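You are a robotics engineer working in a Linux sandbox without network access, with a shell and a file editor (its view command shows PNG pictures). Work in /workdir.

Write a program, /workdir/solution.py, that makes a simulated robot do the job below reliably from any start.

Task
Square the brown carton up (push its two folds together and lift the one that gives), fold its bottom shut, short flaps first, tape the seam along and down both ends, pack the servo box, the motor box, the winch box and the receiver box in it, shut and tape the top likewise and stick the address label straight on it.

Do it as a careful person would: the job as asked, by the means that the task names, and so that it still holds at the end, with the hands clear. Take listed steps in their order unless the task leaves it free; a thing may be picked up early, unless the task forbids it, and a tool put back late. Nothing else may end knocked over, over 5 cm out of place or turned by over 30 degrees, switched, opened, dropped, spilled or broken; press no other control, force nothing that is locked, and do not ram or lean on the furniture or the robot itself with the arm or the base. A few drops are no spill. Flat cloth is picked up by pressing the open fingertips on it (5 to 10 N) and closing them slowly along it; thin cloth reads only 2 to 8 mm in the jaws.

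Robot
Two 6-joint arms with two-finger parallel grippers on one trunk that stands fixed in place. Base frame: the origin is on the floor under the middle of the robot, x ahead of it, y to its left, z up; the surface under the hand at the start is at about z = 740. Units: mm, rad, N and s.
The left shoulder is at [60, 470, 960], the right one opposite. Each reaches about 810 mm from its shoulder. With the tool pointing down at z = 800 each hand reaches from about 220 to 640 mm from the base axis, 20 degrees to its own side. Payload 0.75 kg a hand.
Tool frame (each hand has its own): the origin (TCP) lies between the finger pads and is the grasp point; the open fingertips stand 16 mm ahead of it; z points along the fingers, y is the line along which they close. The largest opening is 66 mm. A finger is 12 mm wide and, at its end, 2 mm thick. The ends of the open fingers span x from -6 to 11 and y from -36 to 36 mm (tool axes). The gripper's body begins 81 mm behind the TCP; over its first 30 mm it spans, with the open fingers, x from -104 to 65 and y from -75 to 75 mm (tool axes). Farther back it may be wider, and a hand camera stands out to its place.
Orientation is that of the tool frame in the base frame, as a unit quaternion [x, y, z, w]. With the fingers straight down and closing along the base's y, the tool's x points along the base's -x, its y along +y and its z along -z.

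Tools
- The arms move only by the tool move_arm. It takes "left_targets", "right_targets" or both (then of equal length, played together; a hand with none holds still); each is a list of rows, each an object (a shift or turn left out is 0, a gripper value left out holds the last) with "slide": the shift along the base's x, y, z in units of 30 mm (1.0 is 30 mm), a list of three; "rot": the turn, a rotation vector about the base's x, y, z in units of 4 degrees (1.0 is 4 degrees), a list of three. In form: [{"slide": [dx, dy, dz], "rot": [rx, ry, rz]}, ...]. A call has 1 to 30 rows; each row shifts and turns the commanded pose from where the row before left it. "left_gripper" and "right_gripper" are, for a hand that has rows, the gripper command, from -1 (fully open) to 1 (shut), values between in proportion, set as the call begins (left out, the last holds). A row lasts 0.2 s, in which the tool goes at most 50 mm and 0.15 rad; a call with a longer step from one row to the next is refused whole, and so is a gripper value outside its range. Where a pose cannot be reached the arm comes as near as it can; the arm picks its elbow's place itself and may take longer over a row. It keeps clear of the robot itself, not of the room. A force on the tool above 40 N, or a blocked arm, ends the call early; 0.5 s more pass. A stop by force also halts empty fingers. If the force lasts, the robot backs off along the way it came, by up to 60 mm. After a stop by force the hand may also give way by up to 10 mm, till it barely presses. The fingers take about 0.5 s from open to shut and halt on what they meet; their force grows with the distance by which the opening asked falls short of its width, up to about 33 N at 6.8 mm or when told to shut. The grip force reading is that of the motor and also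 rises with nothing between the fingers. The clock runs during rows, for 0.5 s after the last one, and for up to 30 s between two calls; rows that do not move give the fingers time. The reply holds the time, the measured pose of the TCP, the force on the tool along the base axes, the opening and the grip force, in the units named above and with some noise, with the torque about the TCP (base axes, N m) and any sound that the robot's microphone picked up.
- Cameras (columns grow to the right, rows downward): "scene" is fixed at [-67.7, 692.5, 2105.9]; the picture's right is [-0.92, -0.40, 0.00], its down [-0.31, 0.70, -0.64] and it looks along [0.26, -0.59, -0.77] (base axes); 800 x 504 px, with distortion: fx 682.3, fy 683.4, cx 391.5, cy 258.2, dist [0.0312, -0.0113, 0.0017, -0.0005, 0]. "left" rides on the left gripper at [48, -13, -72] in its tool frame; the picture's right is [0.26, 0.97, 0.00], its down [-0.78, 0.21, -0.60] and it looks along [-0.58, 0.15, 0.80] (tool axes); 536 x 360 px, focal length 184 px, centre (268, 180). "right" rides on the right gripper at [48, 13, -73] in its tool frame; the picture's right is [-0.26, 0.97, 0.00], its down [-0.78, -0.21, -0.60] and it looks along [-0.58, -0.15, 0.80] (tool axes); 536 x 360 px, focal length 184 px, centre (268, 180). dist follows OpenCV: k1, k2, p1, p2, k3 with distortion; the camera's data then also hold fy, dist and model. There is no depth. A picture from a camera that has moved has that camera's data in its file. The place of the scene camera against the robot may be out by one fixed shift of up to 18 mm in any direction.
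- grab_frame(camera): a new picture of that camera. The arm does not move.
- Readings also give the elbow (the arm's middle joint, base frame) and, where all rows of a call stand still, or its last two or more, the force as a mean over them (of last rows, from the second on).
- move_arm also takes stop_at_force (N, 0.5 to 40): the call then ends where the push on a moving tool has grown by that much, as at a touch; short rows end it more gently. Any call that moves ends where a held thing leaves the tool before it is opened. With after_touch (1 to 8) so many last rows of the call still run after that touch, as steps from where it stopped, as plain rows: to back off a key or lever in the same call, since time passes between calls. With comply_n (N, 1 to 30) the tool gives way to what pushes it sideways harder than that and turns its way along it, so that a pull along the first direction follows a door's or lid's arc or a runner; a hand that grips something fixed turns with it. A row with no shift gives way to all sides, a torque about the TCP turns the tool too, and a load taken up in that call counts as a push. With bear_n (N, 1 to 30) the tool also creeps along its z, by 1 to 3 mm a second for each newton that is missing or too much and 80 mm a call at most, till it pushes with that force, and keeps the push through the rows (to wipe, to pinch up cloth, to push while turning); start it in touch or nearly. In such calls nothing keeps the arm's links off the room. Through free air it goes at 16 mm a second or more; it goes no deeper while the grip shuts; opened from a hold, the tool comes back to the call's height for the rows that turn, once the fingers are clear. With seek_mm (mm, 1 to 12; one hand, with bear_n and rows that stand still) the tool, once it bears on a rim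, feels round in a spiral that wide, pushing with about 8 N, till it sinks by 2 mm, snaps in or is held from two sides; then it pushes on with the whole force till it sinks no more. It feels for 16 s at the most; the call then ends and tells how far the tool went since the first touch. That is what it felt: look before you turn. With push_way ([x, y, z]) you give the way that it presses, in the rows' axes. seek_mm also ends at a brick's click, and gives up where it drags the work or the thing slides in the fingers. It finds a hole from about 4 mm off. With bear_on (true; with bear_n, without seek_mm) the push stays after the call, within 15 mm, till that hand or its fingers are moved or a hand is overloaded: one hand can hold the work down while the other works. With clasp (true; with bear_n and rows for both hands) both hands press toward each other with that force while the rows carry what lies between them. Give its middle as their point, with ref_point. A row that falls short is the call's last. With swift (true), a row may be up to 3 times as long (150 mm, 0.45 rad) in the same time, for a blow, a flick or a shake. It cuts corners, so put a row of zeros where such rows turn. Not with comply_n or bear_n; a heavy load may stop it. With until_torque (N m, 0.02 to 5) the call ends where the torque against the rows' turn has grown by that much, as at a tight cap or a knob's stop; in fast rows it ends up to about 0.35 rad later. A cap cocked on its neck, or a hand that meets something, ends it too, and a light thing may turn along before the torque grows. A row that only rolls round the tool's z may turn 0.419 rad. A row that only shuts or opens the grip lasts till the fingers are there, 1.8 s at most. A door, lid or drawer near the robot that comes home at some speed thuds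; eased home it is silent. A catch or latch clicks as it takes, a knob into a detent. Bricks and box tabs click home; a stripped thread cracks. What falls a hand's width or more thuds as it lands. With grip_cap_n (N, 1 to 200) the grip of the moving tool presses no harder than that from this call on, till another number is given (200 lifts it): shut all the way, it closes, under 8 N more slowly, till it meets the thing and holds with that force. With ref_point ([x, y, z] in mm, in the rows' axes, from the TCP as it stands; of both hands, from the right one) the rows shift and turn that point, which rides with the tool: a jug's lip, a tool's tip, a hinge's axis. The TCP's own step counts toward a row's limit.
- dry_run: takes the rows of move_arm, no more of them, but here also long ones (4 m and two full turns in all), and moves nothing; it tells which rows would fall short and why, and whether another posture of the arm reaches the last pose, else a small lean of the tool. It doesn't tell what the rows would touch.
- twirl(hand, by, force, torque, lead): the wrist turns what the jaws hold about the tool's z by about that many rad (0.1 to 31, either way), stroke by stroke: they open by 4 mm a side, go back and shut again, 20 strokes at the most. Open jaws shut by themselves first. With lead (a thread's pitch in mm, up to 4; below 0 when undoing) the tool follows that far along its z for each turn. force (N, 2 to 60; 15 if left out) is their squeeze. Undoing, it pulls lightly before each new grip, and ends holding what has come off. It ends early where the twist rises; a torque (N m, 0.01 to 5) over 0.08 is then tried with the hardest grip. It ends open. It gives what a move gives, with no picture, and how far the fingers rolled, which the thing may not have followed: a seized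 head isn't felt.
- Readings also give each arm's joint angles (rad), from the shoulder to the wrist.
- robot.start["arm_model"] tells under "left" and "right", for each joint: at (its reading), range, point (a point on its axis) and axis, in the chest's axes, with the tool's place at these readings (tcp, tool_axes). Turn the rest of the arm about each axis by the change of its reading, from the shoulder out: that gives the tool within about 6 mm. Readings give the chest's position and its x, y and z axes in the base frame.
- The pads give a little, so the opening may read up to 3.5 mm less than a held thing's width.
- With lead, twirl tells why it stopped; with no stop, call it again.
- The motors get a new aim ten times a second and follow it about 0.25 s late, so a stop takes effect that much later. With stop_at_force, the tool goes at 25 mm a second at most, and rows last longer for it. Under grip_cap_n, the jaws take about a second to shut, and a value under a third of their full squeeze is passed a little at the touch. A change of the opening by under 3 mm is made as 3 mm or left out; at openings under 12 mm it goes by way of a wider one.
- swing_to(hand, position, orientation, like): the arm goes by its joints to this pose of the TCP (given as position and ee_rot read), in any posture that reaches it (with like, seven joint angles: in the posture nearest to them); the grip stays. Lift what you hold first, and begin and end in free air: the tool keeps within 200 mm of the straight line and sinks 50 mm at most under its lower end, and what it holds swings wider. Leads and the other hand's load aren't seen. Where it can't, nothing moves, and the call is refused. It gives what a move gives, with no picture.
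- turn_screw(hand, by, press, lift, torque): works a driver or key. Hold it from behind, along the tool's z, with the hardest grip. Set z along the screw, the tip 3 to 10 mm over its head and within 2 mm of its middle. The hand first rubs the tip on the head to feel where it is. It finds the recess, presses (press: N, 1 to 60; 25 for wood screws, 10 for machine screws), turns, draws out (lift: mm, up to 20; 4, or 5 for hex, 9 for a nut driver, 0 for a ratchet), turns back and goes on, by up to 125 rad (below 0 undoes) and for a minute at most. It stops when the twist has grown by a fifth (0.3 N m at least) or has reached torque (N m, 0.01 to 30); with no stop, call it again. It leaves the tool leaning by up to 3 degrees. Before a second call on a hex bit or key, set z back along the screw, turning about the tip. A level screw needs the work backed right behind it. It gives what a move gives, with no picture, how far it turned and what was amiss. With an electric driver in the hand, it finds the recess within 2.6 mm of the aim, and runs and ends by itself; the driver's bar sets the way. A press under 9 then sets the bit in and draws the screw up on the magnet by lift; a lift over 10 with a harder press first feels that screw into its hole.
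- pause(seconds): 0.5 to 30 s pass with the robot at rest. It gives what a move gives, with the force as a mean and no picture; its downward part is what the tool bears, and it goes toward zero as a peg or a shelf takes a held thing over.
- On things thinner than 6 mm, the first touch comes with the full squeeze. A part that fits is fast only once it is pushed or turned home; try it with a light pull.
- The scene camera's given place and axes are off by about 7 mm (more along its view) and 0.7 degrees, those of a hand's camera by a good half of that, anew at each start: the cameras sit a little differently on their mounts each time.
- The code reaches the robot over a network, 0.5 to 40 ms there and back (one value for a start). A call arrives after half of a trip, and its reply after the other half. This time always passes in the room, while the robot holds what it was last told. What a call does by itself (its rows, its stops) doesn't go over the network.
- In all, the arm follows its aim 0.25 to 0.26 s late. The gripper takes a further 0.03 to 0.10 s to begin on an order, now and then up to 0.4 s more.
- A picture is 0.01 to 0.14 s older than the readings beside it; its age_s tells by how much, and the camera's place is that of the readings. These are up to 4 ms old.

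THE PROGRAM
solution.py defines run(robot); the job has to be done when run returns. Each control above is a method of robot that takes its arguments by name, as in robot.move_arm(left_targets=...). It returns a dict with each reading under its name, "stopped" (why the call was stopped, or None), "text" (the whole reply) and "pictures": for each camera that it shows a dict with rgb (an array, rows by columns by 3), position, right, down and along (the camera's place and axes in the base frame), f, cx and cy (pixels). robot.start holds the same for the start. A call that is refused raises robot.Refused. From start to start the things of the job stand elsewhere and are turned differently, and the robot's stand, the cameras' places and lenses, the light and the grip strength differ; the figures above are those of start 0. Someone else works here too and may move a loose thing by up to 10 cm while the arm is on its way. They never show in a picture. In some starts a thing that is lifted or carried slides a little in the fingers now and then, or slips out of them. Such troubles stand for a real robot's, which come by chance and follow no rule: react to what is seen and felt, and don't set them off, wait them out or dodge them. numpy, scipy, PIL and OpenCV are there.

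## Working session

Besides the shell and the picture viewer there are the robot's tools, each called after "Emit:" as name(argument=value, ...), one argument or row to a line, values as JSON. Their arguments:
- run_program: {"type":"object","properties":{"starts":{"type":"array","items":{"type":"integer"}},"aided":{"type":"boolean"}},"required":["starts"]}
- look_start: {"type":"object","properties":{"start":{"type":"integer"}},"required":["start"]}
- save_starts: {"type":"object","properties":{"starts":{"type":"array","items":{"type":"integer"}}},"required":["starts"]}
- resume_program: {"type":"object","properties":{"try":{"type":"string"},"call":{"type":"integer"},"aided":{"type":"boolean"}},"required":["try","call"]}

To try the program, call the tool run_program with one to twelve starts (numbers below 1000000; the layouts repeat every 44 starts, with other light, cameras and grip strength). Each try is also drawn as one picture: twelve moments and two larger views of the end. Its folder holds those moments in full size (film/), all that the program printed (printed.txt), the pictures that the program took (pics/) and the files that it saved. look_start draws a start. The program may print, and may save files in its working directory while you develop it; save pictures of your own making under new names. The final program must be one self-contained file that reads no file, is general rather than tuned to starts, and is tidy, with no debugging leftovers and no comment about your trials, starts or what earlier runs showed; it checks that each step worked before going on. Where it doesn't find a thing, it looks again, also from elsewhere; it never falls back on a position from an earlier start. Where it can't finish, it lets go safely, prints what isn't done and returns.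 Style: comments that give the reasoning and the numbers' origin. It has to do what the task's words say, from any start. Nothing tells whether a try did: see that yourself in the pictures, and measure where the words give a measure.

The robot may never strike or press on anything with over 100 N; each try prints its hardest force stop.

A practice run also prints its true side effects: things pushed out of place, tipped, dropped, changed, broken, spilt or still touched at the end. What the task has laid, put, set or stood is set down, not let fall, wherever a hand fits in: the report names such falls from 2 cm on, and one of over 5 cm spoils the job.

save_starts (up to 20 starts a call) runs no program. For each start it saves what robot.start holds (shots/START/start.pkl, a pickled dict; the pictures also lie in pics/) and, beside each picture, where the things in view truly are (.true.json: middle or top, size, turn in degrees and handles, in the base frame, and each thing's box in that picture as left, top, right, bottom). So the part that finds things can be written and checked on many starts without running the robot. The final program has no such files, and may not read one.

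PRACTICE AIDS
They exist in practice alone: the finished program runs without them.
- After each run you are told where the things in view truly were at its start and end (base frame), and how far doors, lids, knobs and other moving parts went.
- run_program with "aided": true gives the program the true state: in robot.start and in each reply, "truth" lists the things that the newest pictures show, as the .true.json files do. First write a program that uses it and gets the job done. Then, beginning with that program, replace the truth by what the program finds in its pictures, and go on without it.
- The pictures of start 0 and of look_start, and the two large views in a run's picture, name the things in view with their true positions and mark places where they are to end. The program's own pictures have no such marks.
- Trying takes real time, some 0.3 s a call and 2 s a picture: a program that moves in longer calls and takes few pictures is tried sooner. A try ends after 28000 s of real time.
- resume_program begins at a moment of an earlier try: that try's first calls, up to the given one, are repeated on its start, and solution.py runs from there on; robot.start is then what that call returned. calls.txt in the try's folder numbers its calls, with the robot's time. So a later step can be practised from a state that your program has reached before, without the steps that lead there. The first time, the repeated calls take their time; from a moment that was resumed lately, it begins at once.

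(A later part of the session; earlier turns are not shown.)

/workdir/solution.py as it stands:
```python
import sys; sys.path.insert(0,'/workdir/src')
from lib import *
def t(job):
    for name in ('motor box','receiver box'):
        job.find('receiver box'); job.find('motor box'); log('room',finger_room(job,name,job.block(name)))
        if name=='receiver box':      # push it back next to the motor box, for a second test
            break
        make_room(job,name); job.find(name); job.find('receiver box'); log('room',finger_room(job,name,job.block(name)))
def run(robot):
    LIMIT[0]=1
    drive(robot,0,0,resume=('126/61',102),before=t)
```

```bash
cd /workdir && ls && wc -l src/*.py && cat build.sh dev.sh mk.sh && cp -r src old/src_128
```

```text
am.pkl
am.py
am2.pkl
am2.py
am3.py
brief.py
build.sh
cl.py
dev.sh
ed.py
g1.py
g2.py
g3.py
lay.py
lg.py
m5.py
m7.py
mk.sh
mock.py
mont.py
offs.pkl
old
pics
poses.pkl
runs
short.sh
shots
solution.py
src
start0
survey.pkl
t1.py
t10.py
t11.py
t12.py
t13.py
t14.py
t15.py
t16.py
t17.py
t18.py
t19.py
t2.py
t20.py
t21.py
t22.py
t23.py
t24.py
t25.py
t26.py
t27.py
t28.py
t29.py
t3.py
t30.py
t31.py
t32.py
t33.py
t34.py
t35.py
t36.py
t37.py
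t38.py
t39.py
t4.py
t40.py
t41.py
t42.py
t43.py
t44.py
t45.py
t46.py
t47.py
t5.py
t50.py
t51.py
t52.py
t53.py
t54.py
t6.py
t7.py
t8.py
t9.py
v
vw.py
wr.sh
zoom.py
    60 src/dv.py
   179 src/lib.py
   190 src/p1_geom.py
   222 src/p2_arm.py
   149 src/p3_room.py
   201 src/p4_plan.py
   338 src/p5_eye.py
   196 src/p6_things.py
   318 src/p7_know.py
  1121 src/p8_steps.py
   165 src/p9_run.py
    19 src/vis0.py
  3158 total
#!/bin/bash
# concatenates the parts into one self-contained file
cd /workdir; out=${1:-solution.py}
cat src/head.txt src/p[0-9]*.py > $out
python -c "import ast,sys; ast.parse(open('$out').read())" && wc -l $out
#!/bin/bash
cat > /workdir/solution.py <<F
import sys; sys.path.insert(0,'/workdir/src')
from lib import *
def run(robot):
    LIMIT[0]=${1:-5}; drive(robot)
F
# mk.sh first,last starts... : the mock on two cores, only what is odd
st=$1; shift; f(){ ST=$st python mock.py "$@" 2>&1 | awk '/^[0-9]+ t[0-9]+ /{step=$3; next} /^ *[0-9]+ (track|hunt)|^Once|^The label|room 0 .*q5 -|room [5-9] .*slack ([2-9][0-9]|1[0-9][0-9]|[2-9][0-9][0-9])|arms 1[01] apart/{next} {gsub(/  +/," "); sub(/!![0-9]+ [a-z_]+:/,"!!"); l=(/DONE|FAILED/ ? $0 : "   " step ":" $0); if(l!=p) print l; p=l}'; }
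h=$(($#/2)); f "${@:1:h}" > /tmp/a & f "${@:h+1}" > /tmp/b; wait; cat /tmp/a /tmp/b | cut -c1-130
```

```bash
cd /workdir && time bash mk.sh 1,10 0 7 16 17 2>&1 | tail -40
```

```text
   crack_carton: left room 4 (-65, 24, 0) slack 23 q5 0.8
   stick_label: MOCK: out of reach left [ 321.8 -188.6 877.7] [ 1.1 0.9 1.2 1.8 0.2 -3.1]
   stick_label: MOCK: out of reach left [ 313. -181.6 893.1] [ 1.1 0.8 1.3 1.8 0.2 -3.1]
   press_on: MOCK: out of reach left [ 291. -32.1 1006.4] [ 1.1 0.2 1.9 1.7 0.3 -3.1]
0 DONE 367 calls 884 s; cpu 17
   run_tape: MOCK: arms 9 apart at 126
   run_tape: MOCK: arms 9 apart at 339
7 DONE 399 calls 916 s; cpu 16
   run_tape: MOCK: arms 9 apart at 126
   run_tape: MOCK: arms 7 apart at 349
16 DONE 407 calls 921 s; cpu 22
17 DONE 374 calls 883 s; cpu 15
real	0m38.184s
user	1m11.119s
sys	0m0.091s
```

```bash
cd /workdir && sed -n 760,1121p src/p8_steps.py
```

```text
            break
        except Trouble:
            if attempt == 2:
                raise
            let_go(job, job.right)
    run_tape(job)
    put_gun_back(job)


# ---------------------------------------------------------------- turning the carton over

@patient
def slide_shut(job, place, yaw, tries):
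    """Both open hands clasp the shut carton's ends and take it along the table.

    The joints' friction may pass for the clasp's force, so each further try begins closer and presses harder.
    """
    body = job.body
    line = job.carton.rim @ Pose((0, 0, -26))
    end = Pose(vec(*place, line.p[2]), rz(yaw - np.pi / 2))
    way = [line.toward(end, t) for t in (0, 0.33, 0.67, 1)]
    body.hands({arm: OPEN for arm in body.arms})
    plans = []
    for arm in body.arms:
        side, options = -arm.side, []
        for face, tilt, aslant in product((1, -1), (80, 70, 60, 50), (0, 18)):
            R = rx(side * aslant * RAD) @ ry(-side * tilt * RAD) @ frame(-side * X, y=face * Y)
            tool, off = (placed(TIP, R, (side * (LONG / 2 + gap), 0, 0)) for gap in (max(0, 6 - 4 * tries), 24))
            options.append([way[0] @ off @ Pose((0, 0, -35)), way[0] @ off] + [step @ tool for step in way] + [end @ off])
        plans.append(job.reach(arm, options))
    paths = dict(zip(body.arms, job.confirm('carton', *plans)))
    body.move({arm: path[1:3] for arm, path in paths.items()}, step=8)
    if body.move({arm: path[2:3] * 8 + path[3:-1] for arm, path in paths.items()}, step=12, press=body.arms, clasp=True, bear_n=min(4 + 3 * tries, 10)):
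        raise Trouble('the hands were stopped while they held the carton')
    job.carton = job.carton.moved(end @ line.inv())
    for arm in body.arms:
        arm.lag = np.zeros(6)
    body.move({arm: path[-1:] for arm, path in paths.items()}, step=6)
    for arm in body.arms:
        retreat(body, arm, -60 * arm.pose.R[:, 2])


@patient
def lay_down(job, place):
    """Takes the near flap that the carton stands on by its right end, and lays the carton on its far wall.

    No other part of the shut carton fits the jaws. The inner finger pushes the short flap aside
    and wedges between the two, so the carton is pinned down while it goes in and comes out.
    """
    body, left, right = job.body, job.left, job.right
    carton = job.carton
    K = carton.rim
    edge = vec(*K([0, WIDE / 2 + CARD / 2, 0])[:2], TABLE)
    paths = []
    for yaw, tilt in product((5, -5, 15), (24, 30)):
        way = tumbled(carton, edge, K.R[:, 1], place, yaw * RAD, ((5, 0.05), (20, 0.25), (45, 0.6), (70, 0.9), (90, 1)))
        grip = Pose(vec(*K([LONG / 2 - 8, -WIDE / 2, 0])[:2], TABLE + 42), K.R @ ry(-tilt * RAD) @ frame(-X, x=-Z))
        held = [step.pose @ carton.pose.inv() @ grip for step in way]
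        paths.append([grip @ Pose((0, 0, -60)), grip @ Pose((0, 0, -40)), grip] + held + [held[-1] @ Pose((0, 0, -60))])
    body.hands({right: 34})
    plan = job.reach(right, paths)
    path, = job.confirm('carton', plan)
    pin_down(job, job.carton.rim, [(-85, -62)])
    body.go(right, path[1], step=10, within=2)
    body.go(right, path[2], step=4, within=3)
    pinch_flaps(job, right)
    job.lift_off(left)
    retreat(body, left, vec(-20, 150, 90))
    job.carton = job.carton.moved(path[-2] @ path[2].inv())
    body.carry(right, path[3:-1], within=None, step=10)
    pin_down(job, Pose(job.carton.middle + Z * (WIDE + CARD) / 2, rz(job.carton.yaw)), [(-25, 85)])
    body.grip(right, 16)
    body.go(right, path[-1], step=6)
    job.lift_off(left)
    retreat(body, left, vec(-20, 190, 110))


# ---------------------------------------------------------------- packing

def box_grips(box, slants):
    """Tool poses on a box, in its own frame. A slant leans the fingers toward the camera, about the jaws' line."""
    up = np.argmax(np.abs(box.pose.R[2]))
    point = box.pose.p + Z * max(box.half[up] - 14, 20 - box.half[up])
    return [box.pose.inv() @ Pose(point, frame(-Z, y=way * box.pose.R[:, k]) @ ry(slant * RAD))
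            for k in range(3) if k != up and box.half[k] < 27 for way in (1, -1) for slant in slants]


def from_above(pose):
    return [pose.shifted(Z * 55), pose]


def free_slot(job):
    """The top of the lower of two stacks, in the rim's frame. The hand fits in only along the carton's middle line."""
    slots = [vec(54, 0, CARD - HIGH), vec(-54, 0, CARD - HIGH)]
    for name in job.packed:
        x, _, z = job.carton.rim.local(job.pose(name).p) + Z * job.block(name).height / 2
        if z > slots[int(x < 0)][2]:
            slots[int(x < 0)] = vec(np.sign(x) * np.clip(abs(x), 44, 64), 0, z)
    return min(slots, key=lambda slot: round(slot[2]))


def into_carton(job, box, grip):
    """The ways in which the hand can bring a box to its slot: along its fingers, with its back toward the middle."""
    K, slot, hand = job.carton.rim, free_slot(job), box.pose @ grip
    under = Pose(box.pose.p - Z * box.height / 2, frame(Z, y=hand.R[:, 1]))
    ends = [K @ Pose(slot, rz(flip)) @ under.inv() @ hand for flip in (0, np.pi)]
    return [[end.shifted(Z * 205 - K.R[:, 0] * slot[0] * 0.7), end] for end in ends]


def ease(plans):
    """How comfortable plans are, in mm of clearance; a nearly stretched arm or wrist counts as tight."""
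    return min(min(plan.room, 3 + min(map(plan.arm.slack, plan.path)) / 8, 30 * abs(plan.posture[4])) for plan in plans)


def packing_plans(job, name, box):
    """The right hand's way to a box and from there into the carton."""
    others = job.room(without=[name]) + job.carton.blocks()

    def plans(grip):
        return (job.plan(job.right, [from_above(box.pose @ grip)], others, []),
                job.plan(job.right, into_carton(job, box, grip), job.everything(), [], enough=8))

    return max(possible(plans, box_grips(box, (8, 15, 22, -24, -32))), key=ease)


def relay_plans(job, name):
    """The left hand's way to a box and from there to a spot where the right hand can take it."""
    box, board = job.block(name), job.block('board')
    others = job.room(without=[name]) + job.carton.blocks()
    long = box.pose.R[:, np.argmax(box.half * (np.abs(box.pose.R[2]) < 0.5))]
    R = rz(np.arctan(long[0] / long[1])) @ box.pose.R

    def plans(y):
        spot = vec(job.home['board'].p[0] - 60, y, TABLE)
        outside = np.max(np.abs(board.pose.local(spot)[:2]) - board.half[:2])
        there = Block(Pose(spot + Z * (box.height / 2 + board.height * (outside < 0)), R), 2 * box.half)
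        if -25 < outside < 45 or any(np.linalg.norm((job.pose(n).p - spot)[:2]) < 85 for n in GOODS if n != name):
            raise Trouble('there is no free spot for the %s' % name)
        onward = ease(packing_plans(job, name, there))
        both = max(possible(lambda grip: [job.plan(job.left, [from_above(b.pose @ grip)], others, []) for b in (box, there)],
                            box_grips(box, (0, 18, 32, -18, -32, -45))), key=ease)
        return min(onward, ease(both)) - abs(y) / 200, both

    return max(possible(plans, np.arange(-125, 101, 25)), key=lambda found: found[0])[1]


def finger_room(job, name, box):
    """How clear of the other things the last 30 mm of the fingers come down beside a box."""
    others, balls = Blocks(job.room(without=[name, 'board'])), hand_balls(OPEN)
    balls = balls[balls[:, 3] < 7]
    return max(others.clearance(np.column_stack([(box.pose @ grip)(balls[:, :3]), balls[:, 3]])) for grip in box_grips(box, [0]))


@patient
def make_room(job, name):
    """Draws a box by its top away from what stands too near to it, without pushing that or leaving its level."""
    box, others = job.block(name), Blocks(job.room(without=[name, 'board']) + job.carton.blocks())
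    points = box.pose(np.array(list(product(np.linspace(-1, 1, 5), repeat=3))) * box.half)
    gaps = lambda shift: others.clearance(np.column_stack([points + shift, np.zeros(len(points))]))

    def worth(shift):
        free = min(gaps(shift * t) for t in (0.33, 0.67, 1)) > min(3, gaps(0) - 1)
        level = all(abs(job.ground(box.pose.p + shift + off) - box.bottom) < 5 for off in patch(12, 12, 12))
        return 100 * free + 30 * level + min(10, finger_room(job, name, Block(box.pose.shifted(shift), 2 * box.half))) - np.linalg.norm(shift) / 10

    shift, top = max(patch(60, 60, 10), key=worth), box.pose.p + Z * (box.height / 2 + 4)
    job.body.hands(dict.fromkeys(job.body.arms, 24))
    tools = [placed(TIP, R, top) for R in leans(range(0, 360, 45), (0, 20), (0, 90))]
    paths = [[tool.shifted(Z * 35), tool, tool.shifted(shift)] for tool in tools]
    plans = possible(lambda arm: job.plan(arm, paths, job.room(without=[name]) + job.carton.blocks(), []), job.body.arms)
    drag(job, name, max(plans, key=lambda plan: ease([plan])))
    job.places[name] = job.pose(name).shifted(shift)


def find_box(job, name):
    """One that has slipped from the jaws into the carton may lean on the others; then its colour has to tell where it is."""
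    try:
        job.find(name)
    except Trouble:
        spots = job.carton.rim(patch(110, 75, 5) - Z * (HIGH - 45))
        view = job.look(job.right, spots.mean(0), (-90, 0, 90, 180), (0, 10), (300, 340))
        like = sampled(view.likeness(PAINT[GOODS[name]]) * view.clear, view.pixels(spots)) > 0.5
        if like.sum() < 15:      # a third of its smallest face
            # The next search begins at the other end of its way.
            ends = job.origin.get(name, job.home[name]), job.landed(name, job.pose('carton'))
            job.places[name] = max(ends, key=lambda end: end.gap(job.pose(name))[0])
            raise
        job.places[name] = Pose(spots[like].mean(0))


def check_hold(job, name, pose, most):
    """Gives how far a box has sunk from its pose in the jaws. If it has slid or swivelled too far, it has to be taken anew."""
    match = job.track(name, job.glance(name), 3)
    arm, now = job.held[name]
    if max(np.divide(now.gap(pose), (most, 24 * RAD))) > job.leeway / 3 or match.refuted and match.part < 1.5 / job.leeway:
        raise Trouble('the %s has slid in the jaws' % name)
    return max(0, Block(arm.pose @ pose, SIZES[name]).bottom - job.block(name).bottom)


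def leave_box(job, name, *way_up):
    arm = job.held[name][0]
    job.touch(arm)
    job.leave(name, job.landed(name, job.pose(name)))
    job.body.grip(arm, min(OPEN, arm.width + 15))
    arm.lag = np.zeros(6)
    job.body.go(arm, *way_up, step=12)


def put_box_back(job, name):
    """However it hangs in the jaws, the box is let down by feel where it was taken."""
    arm = job.held[name][0]
    above = arm.taken_at.shifted(Z * 85)
    travel(job.body, arm, above, job.everything(), margin=15)
    job.track(name, job.glance(name), 3)
    box = job.block(name)
    job.body.go(arm, arm.pose.shifted(Z * min(0, job.ground(box.pose.p) + 20 - box.bottom)), step=8)
    job.touch(arm)
    leave_box(job, name, above.shifted(Z * 25))


def carry_box(job, name, take, put):
    """Picks a box up and sets it down, along two planned paths."""
    body, arm, box = job.body, take.arm, job.block(name)
    if put.room < -job.leeway:
        raise Trouble('there is no room to put the %s down' % name)
    width, held = 2 * np.abs(take.path[1].R[:, 1] @ box.pose.R) @ box.half, take.path[1].inv() @ box.pose
    (above, grip), = job.confirm(name, job.enter(take))
    body.go(arm, grip, step=10, within=2)
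    if arm.pose.p[2] > grip.p[2] + 7:
        raise Trouble('a finger has landed on something beside the %s' % name)
    if abs(body.grip(arm, width - 7) - width) > 6 or body.reply['stopped']:
        raise Trouble('the %s is not in the jaws' % name)
    job.origin[name] = job.pose(name)
    # The second ball leaves room for the box to swivel down on its way.
    job.take(name, arm, np.array([[*box.pose.R[2] * z, np.linalg.norm(box.half) - 6] for z in (0, -30)]), held)
    body.carry(arm, [above], within=None, step=10)
    check_hold(job, name, held, 14)
    job.enter(put)
    above, end = job.confirm('carton', put)[0] if arm is job.right else put.path
    end = end.shifted(Z * check_hold(job, name, held, 30))
    body.carry(arm, [end.toward(above, 0.5)], step=12)
    body.carry(arm, [end.shifted(Z * 6)], step=10)
    leave_box(job, name, end.toward(above, 0.5), above)


@patient
def pack_box(job, name):
    """What the right hand cannot reach with ease, the left one first brings nearer."""
    def easy_plans():
        try:
            plans = packing_plans(job, name, job.block(name))
        except Trouble:
            return None
        return plans if ease(plans) > (6 if name in job.origin else 9.5) - 2 * job.leeway else None

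    if name in job.held:      # the carton was moved while the box was on its way
        return put_box_back(job, name)
    job.body.hands({arm: OPEN for arm in job.body.arms})
    if name in job.origin and not easy_plans():
        job.park(job.left)
    plans = easy_plans()
    if plans:
        carry_box(job, name, *plans)
    else:
        job.park(job.right)
        carry_box(job, name, *relay_plans(job, name))
        retreat(job.body, job.left, vec(-20, 170, 130))


# ---------------------------------------------------------------- the label

LABEL = SIZES['label'][0]
BITE = 14.0      # how far the fingertips reach over the label's end
LABEL_BALLS = np.array([(x, y, -x / 6, 11) for x in (20, 60, 100) for y in (-30, 0, 30)])


def label_place(job, along=0):
    """The middle of the left top flap, along the seam."""
    return job.carton.rim @ Pose((along, WIDE / 4, CARD))


def laying(job, grip, along=0):
    """The way down, for a hand's pose on the label's near end. The far end lands first and then stays where it is."""
    third, slope, poses = LABEL / 3, 32 * RAD, []
    for droop, above in ((46, 25), (46, 0), (30, 0), (15, 0), (0, 0)):
        near = third * (2 * ry(droop * RAD) + ry(slope)) @ -X + (LABEL / 2, 0, above)
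        poses.append(label_place(job, along) @ Pose(near, ry(slope)) @ grip)
    return poses


@patient
def take_label(job):
    """Pinches the end that stands out of the feeder, and draws the label off."""
    body, left, feeder = job.body, job.left, job.pose('feeder')

    def plans(grip):
        low, shut = (feeder @ Pose((x - LABEL / 2, 0, z), ry(25 * RAD)) @ grip for x, z in ((1, 6), (3, 16)))
        take = [low.shifted(-feeder.R[:, 0] * 40), low, shut, shut.shifted(feeder.R @ vec(-100, 0, 70))]
        return job.plan(left, [take], job.everything(), []), job.plan(left, [laying(job, grip)]), grip

    grips = [placed(TIP, R, (BITE, 0, 0)) for R in leans((0, 12, -45, -36), [90], (90, 270))]
    take, _, grip = max(possible(plans, grips), key=lambda found: ease(found[:2]))
    body.hands({left: 22})
    path, = job.confirm('feeder', job.enter(take))
    body.go(left, path[1], step=6, within=1.5)
    body.go(left, path[2], step=3, grips={left: 0}, rest=3)
    # The label reads as nothing; the feeder's lip, 10 mm behind the fingertips' place, is 5 mm thick.
    if left.width > 2:
        raise Trouble('the jaws have caught the feeder')
    job.take('loose label', left, LABEL_BALLS, grip.inv())
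    body.go(left, path[3], step=6)


@patient
def stick_label(job):
    """The right fingertips stick the label's far end down, the left hand lets go, and the rest is pressed on."""
    body, left, right = job.body, job.left, job.right

    def hover():
        """Should the carton have been moved out of reach, the label goes as near to the flap's middle as it can."""
        found = possible(lambda along: (job.plan(left, [laying(job, job.held['loose label'][1].inv(), along)]), along), (0, -15, 15, -35, 35, -55))
        plan, along = max(found, key=lambda both: both[0].room > -job.leeway)
        return job.enter(plan), label_place(job, along)

    job.confirm('carton', hover()[0])
    # The label is too thin to be felt in the jaws, and the left camera sees only its edge.
    views = [job.look(right, label_place(job)([0, 0, 50]), (110, 140, 170), (25, 45), (200, 260)), job.see('scene')]
    job.track('carton', views, 3)
    match = job.track('loose label', views, 4)
    if match.shown > 25 and match.part < 0.2:
        job.forget('loose label')
        raise Trouble('the label is not in the jaws')
    plan, K = hover()
    path = plan.path
    body.go(left, path[1], step=5, within=1.5)
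    body.go(left, *path[2:], step=4, within=1.5)
    job.forget('loose label')
    job.packed['label'] = job.carton.pose.inv() @ K
    body.hands({right: 0})
    press_label(job, 1)
    body.go(left, path[-1].shifted(Z * 5), step=2, grips={left: 13}, rest=3)
    body.go(left, path[-1].shifted(K.R @ vec(-30, 0, 9)), step=4)
    retreat(body, left, K.R @ vec(-30, 0, 60), vec(0, 120, 60))
    press_on(job, (0, -1))


def press_label(job, third):
    """Leaves the right fingertips pressing on one of the label's thirds."""
    spot = job.pose('label') @ Pose((third * LABEL / 3, 0, 0))
    plan = job.reach(job.right, [[placed(TIP, R, spot([0, 0, z])) for z in (30, 5)]
                                 for R in leans((40, 70, 100), (0, 15, 30), (0, 90, 180, 270))])
    job.body.go(job.right, plan.path[1], step=8, within=2)
    job.bear(job.right, 8)


def press_on(job, thirds):
    job.body.hands({job.right: 0})
    for third in thirds:
        if job.right.bearing:
            job.lift_off(job.right)
        press_label(job, third)
    job.lift_off(job.right)
```

```bash
cd /workdir && cat src/p9_run.py src/head.txt
```

```text
# ---------------------------------------------------------------- the whole job

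def let_go(job, arm):
    """Frees a hand after a step that went wrong, and takes it back the way that its fingers point."""
    body, name = job.body, next((name for name, (holder, _) in job.held.items() if holder is arm), None)
    if arm.bearing:
        job.lift_off(arm)
    arm.lag = np.zeros(6)
    if name == 'loose label':      # it would stick wherever it was put
        return retreat(body, arm, Z * 50)
    if name and arm.width < max(10, arm.asked + 1.5):
        pose = job.pose(name)
        job.leave(name, Pose((*pose.p[:2], job.origin[name].p[2]), job.origin[name].R))
    if name in job.held:
        retreat(body, arm, Z * 120)
        put_box_back(job, name) if name in GOODS else put_gun_back(job)
    elif arm.pose.p[2] < TABLE + 300:
        if arm.width > arm.asked + 0.7:
            body.grip(arm, min(OPEN, arm.width + 20))
        retreat(body, arm, -55 * arm.pose.R[:, 2], Z * 70)


def free_hands(job):
    """Takes both hands out of the work and out of each other's way, as far as that can be done."""
    for action, arm in product((let_go, Job.park), (job.right, job.left)):
        for _ in range(3):
            try:
                action(job, arm)
                break
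            except Trouble:
                pass


def pursue(job, next_step):
    """Does the step that the state of things calls for, and looks again, till there is none."""
    tried = Counter()
    while max(tried.values(), default=0) < 9:
        step = next_step
        try:
            step, *args = next_step(job, tried) or [None]
            if not step:
                return
            step(job, *args)
            job.leeway = 3
        except Trouble as trouble:
            print('Once more, as %s.' % trouble)
            job.leeway += 1.5
            free_hands(job)
        tried[step] += 1
    raise Trouble('one of its steps fails again and again')


def surveying(job, tried):
    if not job.carton:
        return (Job.begin,)
    while job.unsure:
        job.find(job.unsure[-1])
        job.unsure.pop()
    job.home = dict(job.places)


def seen_carton(job):
    job.find('carton')
    return job.carton


def opening(job, tried):
    carton = seen_carton(job)
    # Where it lies may be what two tries have failed for.
    if (not carton.up and carton.shear < 40 * RAD and max(tried[crack_carton], tried[open_carton]) > 2 * tried[drag_flat] + 1
            and not carton.near(flat_place(job), 0, 30, 10)):
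        return drag_flat, flat_place(job)
    if carton.shear < (6.5 if tried[open_carton] >= tried[crack_carton] else 4.2) * RAD:
        return (crack_carton, *((21, 0), (23, -3), (18, 2), (26, 0))[tried[crack_carton] % 4])
    if not carton.up:
        return (open_carton,) if carton.shear < 40 * RAD else (tip_up, 'bottom', tipping_place(job), TURNING_YAW)


def shutting(job, tried):
    if 'tape gun' in job.origin:
        job.find('tape gun', [job.right])
        if not gun_at(job, job.origin['tape gun']) and tried[return_gun] < 3:
            return (return_gun,)
        del job.origin['tape gun']
    carton, place = seen_carton(job), work_place(job)
    if not carton.up:
        return (tip_up, 'top', place, WORK_YAW) if job.taped else opening(job, tried)
    if job.unchecked:
        return (check_tape,)
    if carton.up in job.sealed:
        return None
    if carton.up in job.taped and tried[check_tape] > 3:      # a fifth strip would not do what four have not done
        return print('The tape on the carton\'s %s could not be seen to be whole.' % carton.up)
    folds = [carton.fold(flap) for flap in carton.upper_flaps]
    if max(folds[2:]) > 22:
        there = carton.near(place, WORK_YAW, 22, 7) or tried[slide_shut] > 1
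        return (shut_and_tape,) if there else (slide_shut, place, WORK_YAW, tried[slide_shut])
    if not job.taped and (not tried[square_up] or max(folds[:2]) < 15 or min(folds[:2]) < -8 or carton.shear < 76 * RAD):
        return square_up if carton.near(place, WORK_YAW, 60, 25) else shift_carton, place, WORK_YAW
    if carton.near(place, WORK_YAW, *((20, 6) if tried[shift_carton] < 3 else (30, 9))):
        return (shut_and_tape,)
    return shift_carton, place, WORK_YAW


def turning_over(job, tried):
    carton, place = seen_carton(job), turning_place(job)
    if carton.up == 'bottom':
        there = carton.near(place, TURNING_YAW, 30, 10) or tried[slide_shut] > 2 + 2 * tried[lay_down]
        return (lay_down, place + (15, 0)) if there else (slide_shut, place, TURNING_YAW, tried[slide_shut])
    if not carton.up:
        return tip_up, 'top', packing_place(job), PACKING_YAW
    if not carton.near(packing_place(job), PACKING_YAW, 25, 10):
        return shift_carton, packing_place(job), PACKING_YAW


def packing(name):
    def next_step(job, tried):
        if name in job.held:
            return put_box_back, name
        find_box(job, name)
        if not job.carton.encloses(job.pose(name).p):
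            if not job.carton.near(packing_place(job), PACKING_YAW, 45, 20) and tried[shift_carton] < 2:
                return shift_carton, packing_place(job), PACKING_YAW
            cramped = finger_room(job, name, job.block(name)) < 2 and tried[make_room] <= tried[pack_box] + 1
            return make_room if cramped else pack_box, name
        job.track('carton', job.glance('carton'), 6)
        job.packed[name] = job.carton.pose.inv() @ job.places.pop(name)
    return next_step


def labelling(job, tried):
    carton, place = seen_carton(job), work_place(job)
    if 'loose label' in job.held:
        return (stick_label,)
    if 'label' not in job.packed:
        if not carton.near(place, WORK_YAW, *((15, 6) if tried[take_label] else (35, 14))) and tried[slide_shut] < 3:
            return slide_shut, place, WORK_YAW, tried[slide_shut]
        job.find('feeder')
        return (take_label,)
    K = label_place(job)
    views = [job.look(job.right, K.p, (60, 100, 140), (10, 30), (220, 280)), job.see('scene')]
    job.track('carton', views, 3)
    # A part that still stands up does not show where it would lie.
    if job.track('label', views).part < 0.85 and tried[press_on] < 2:
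        return press_on, (1, 0, -1)
    off, askew = label_place(job).gap(job.pose('label'))
    print('The label lies %.0f mm from the middle of its flap and %.0f degrees from straight.' % (off, askew / RAD))


STAGES = ([('find the things', surveying), ('open the carton', opening), ('square it up, shut and tape its bottom', shutting),
           ('turn it over', turning_over)] + [('pack the ' + name, packing(name)) for name in GOODS]
          + [('shut and tape its top', shutting), ('stick the label on', labelling)])


def run(robot):
    job, stages = Job(robot), list(STAGES)
    try:
        while stages:
            pursue(job, stages[0][1])
            del stages[0]
    except Trouble as trouble:
        print('Stopped, as %s. Not done: %s.' % (trouble, '; '.join(what for what, _ in stages)))
    free_hands(job)
    job.body.hands({arm: OPEN for arm in job.body.arms})
"""Squares a flat carton up, shuts and tapes its bottom, packs it, shuts and tapes its top, and labels it.

The hands first survey the table, which also calibrates their joints and cameras. From then on each
step is chosen from what the cameras show, planned clear of the other things, and checked by a new
look. Units are mm, rad and N, in the robot's base frame.
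"""
```

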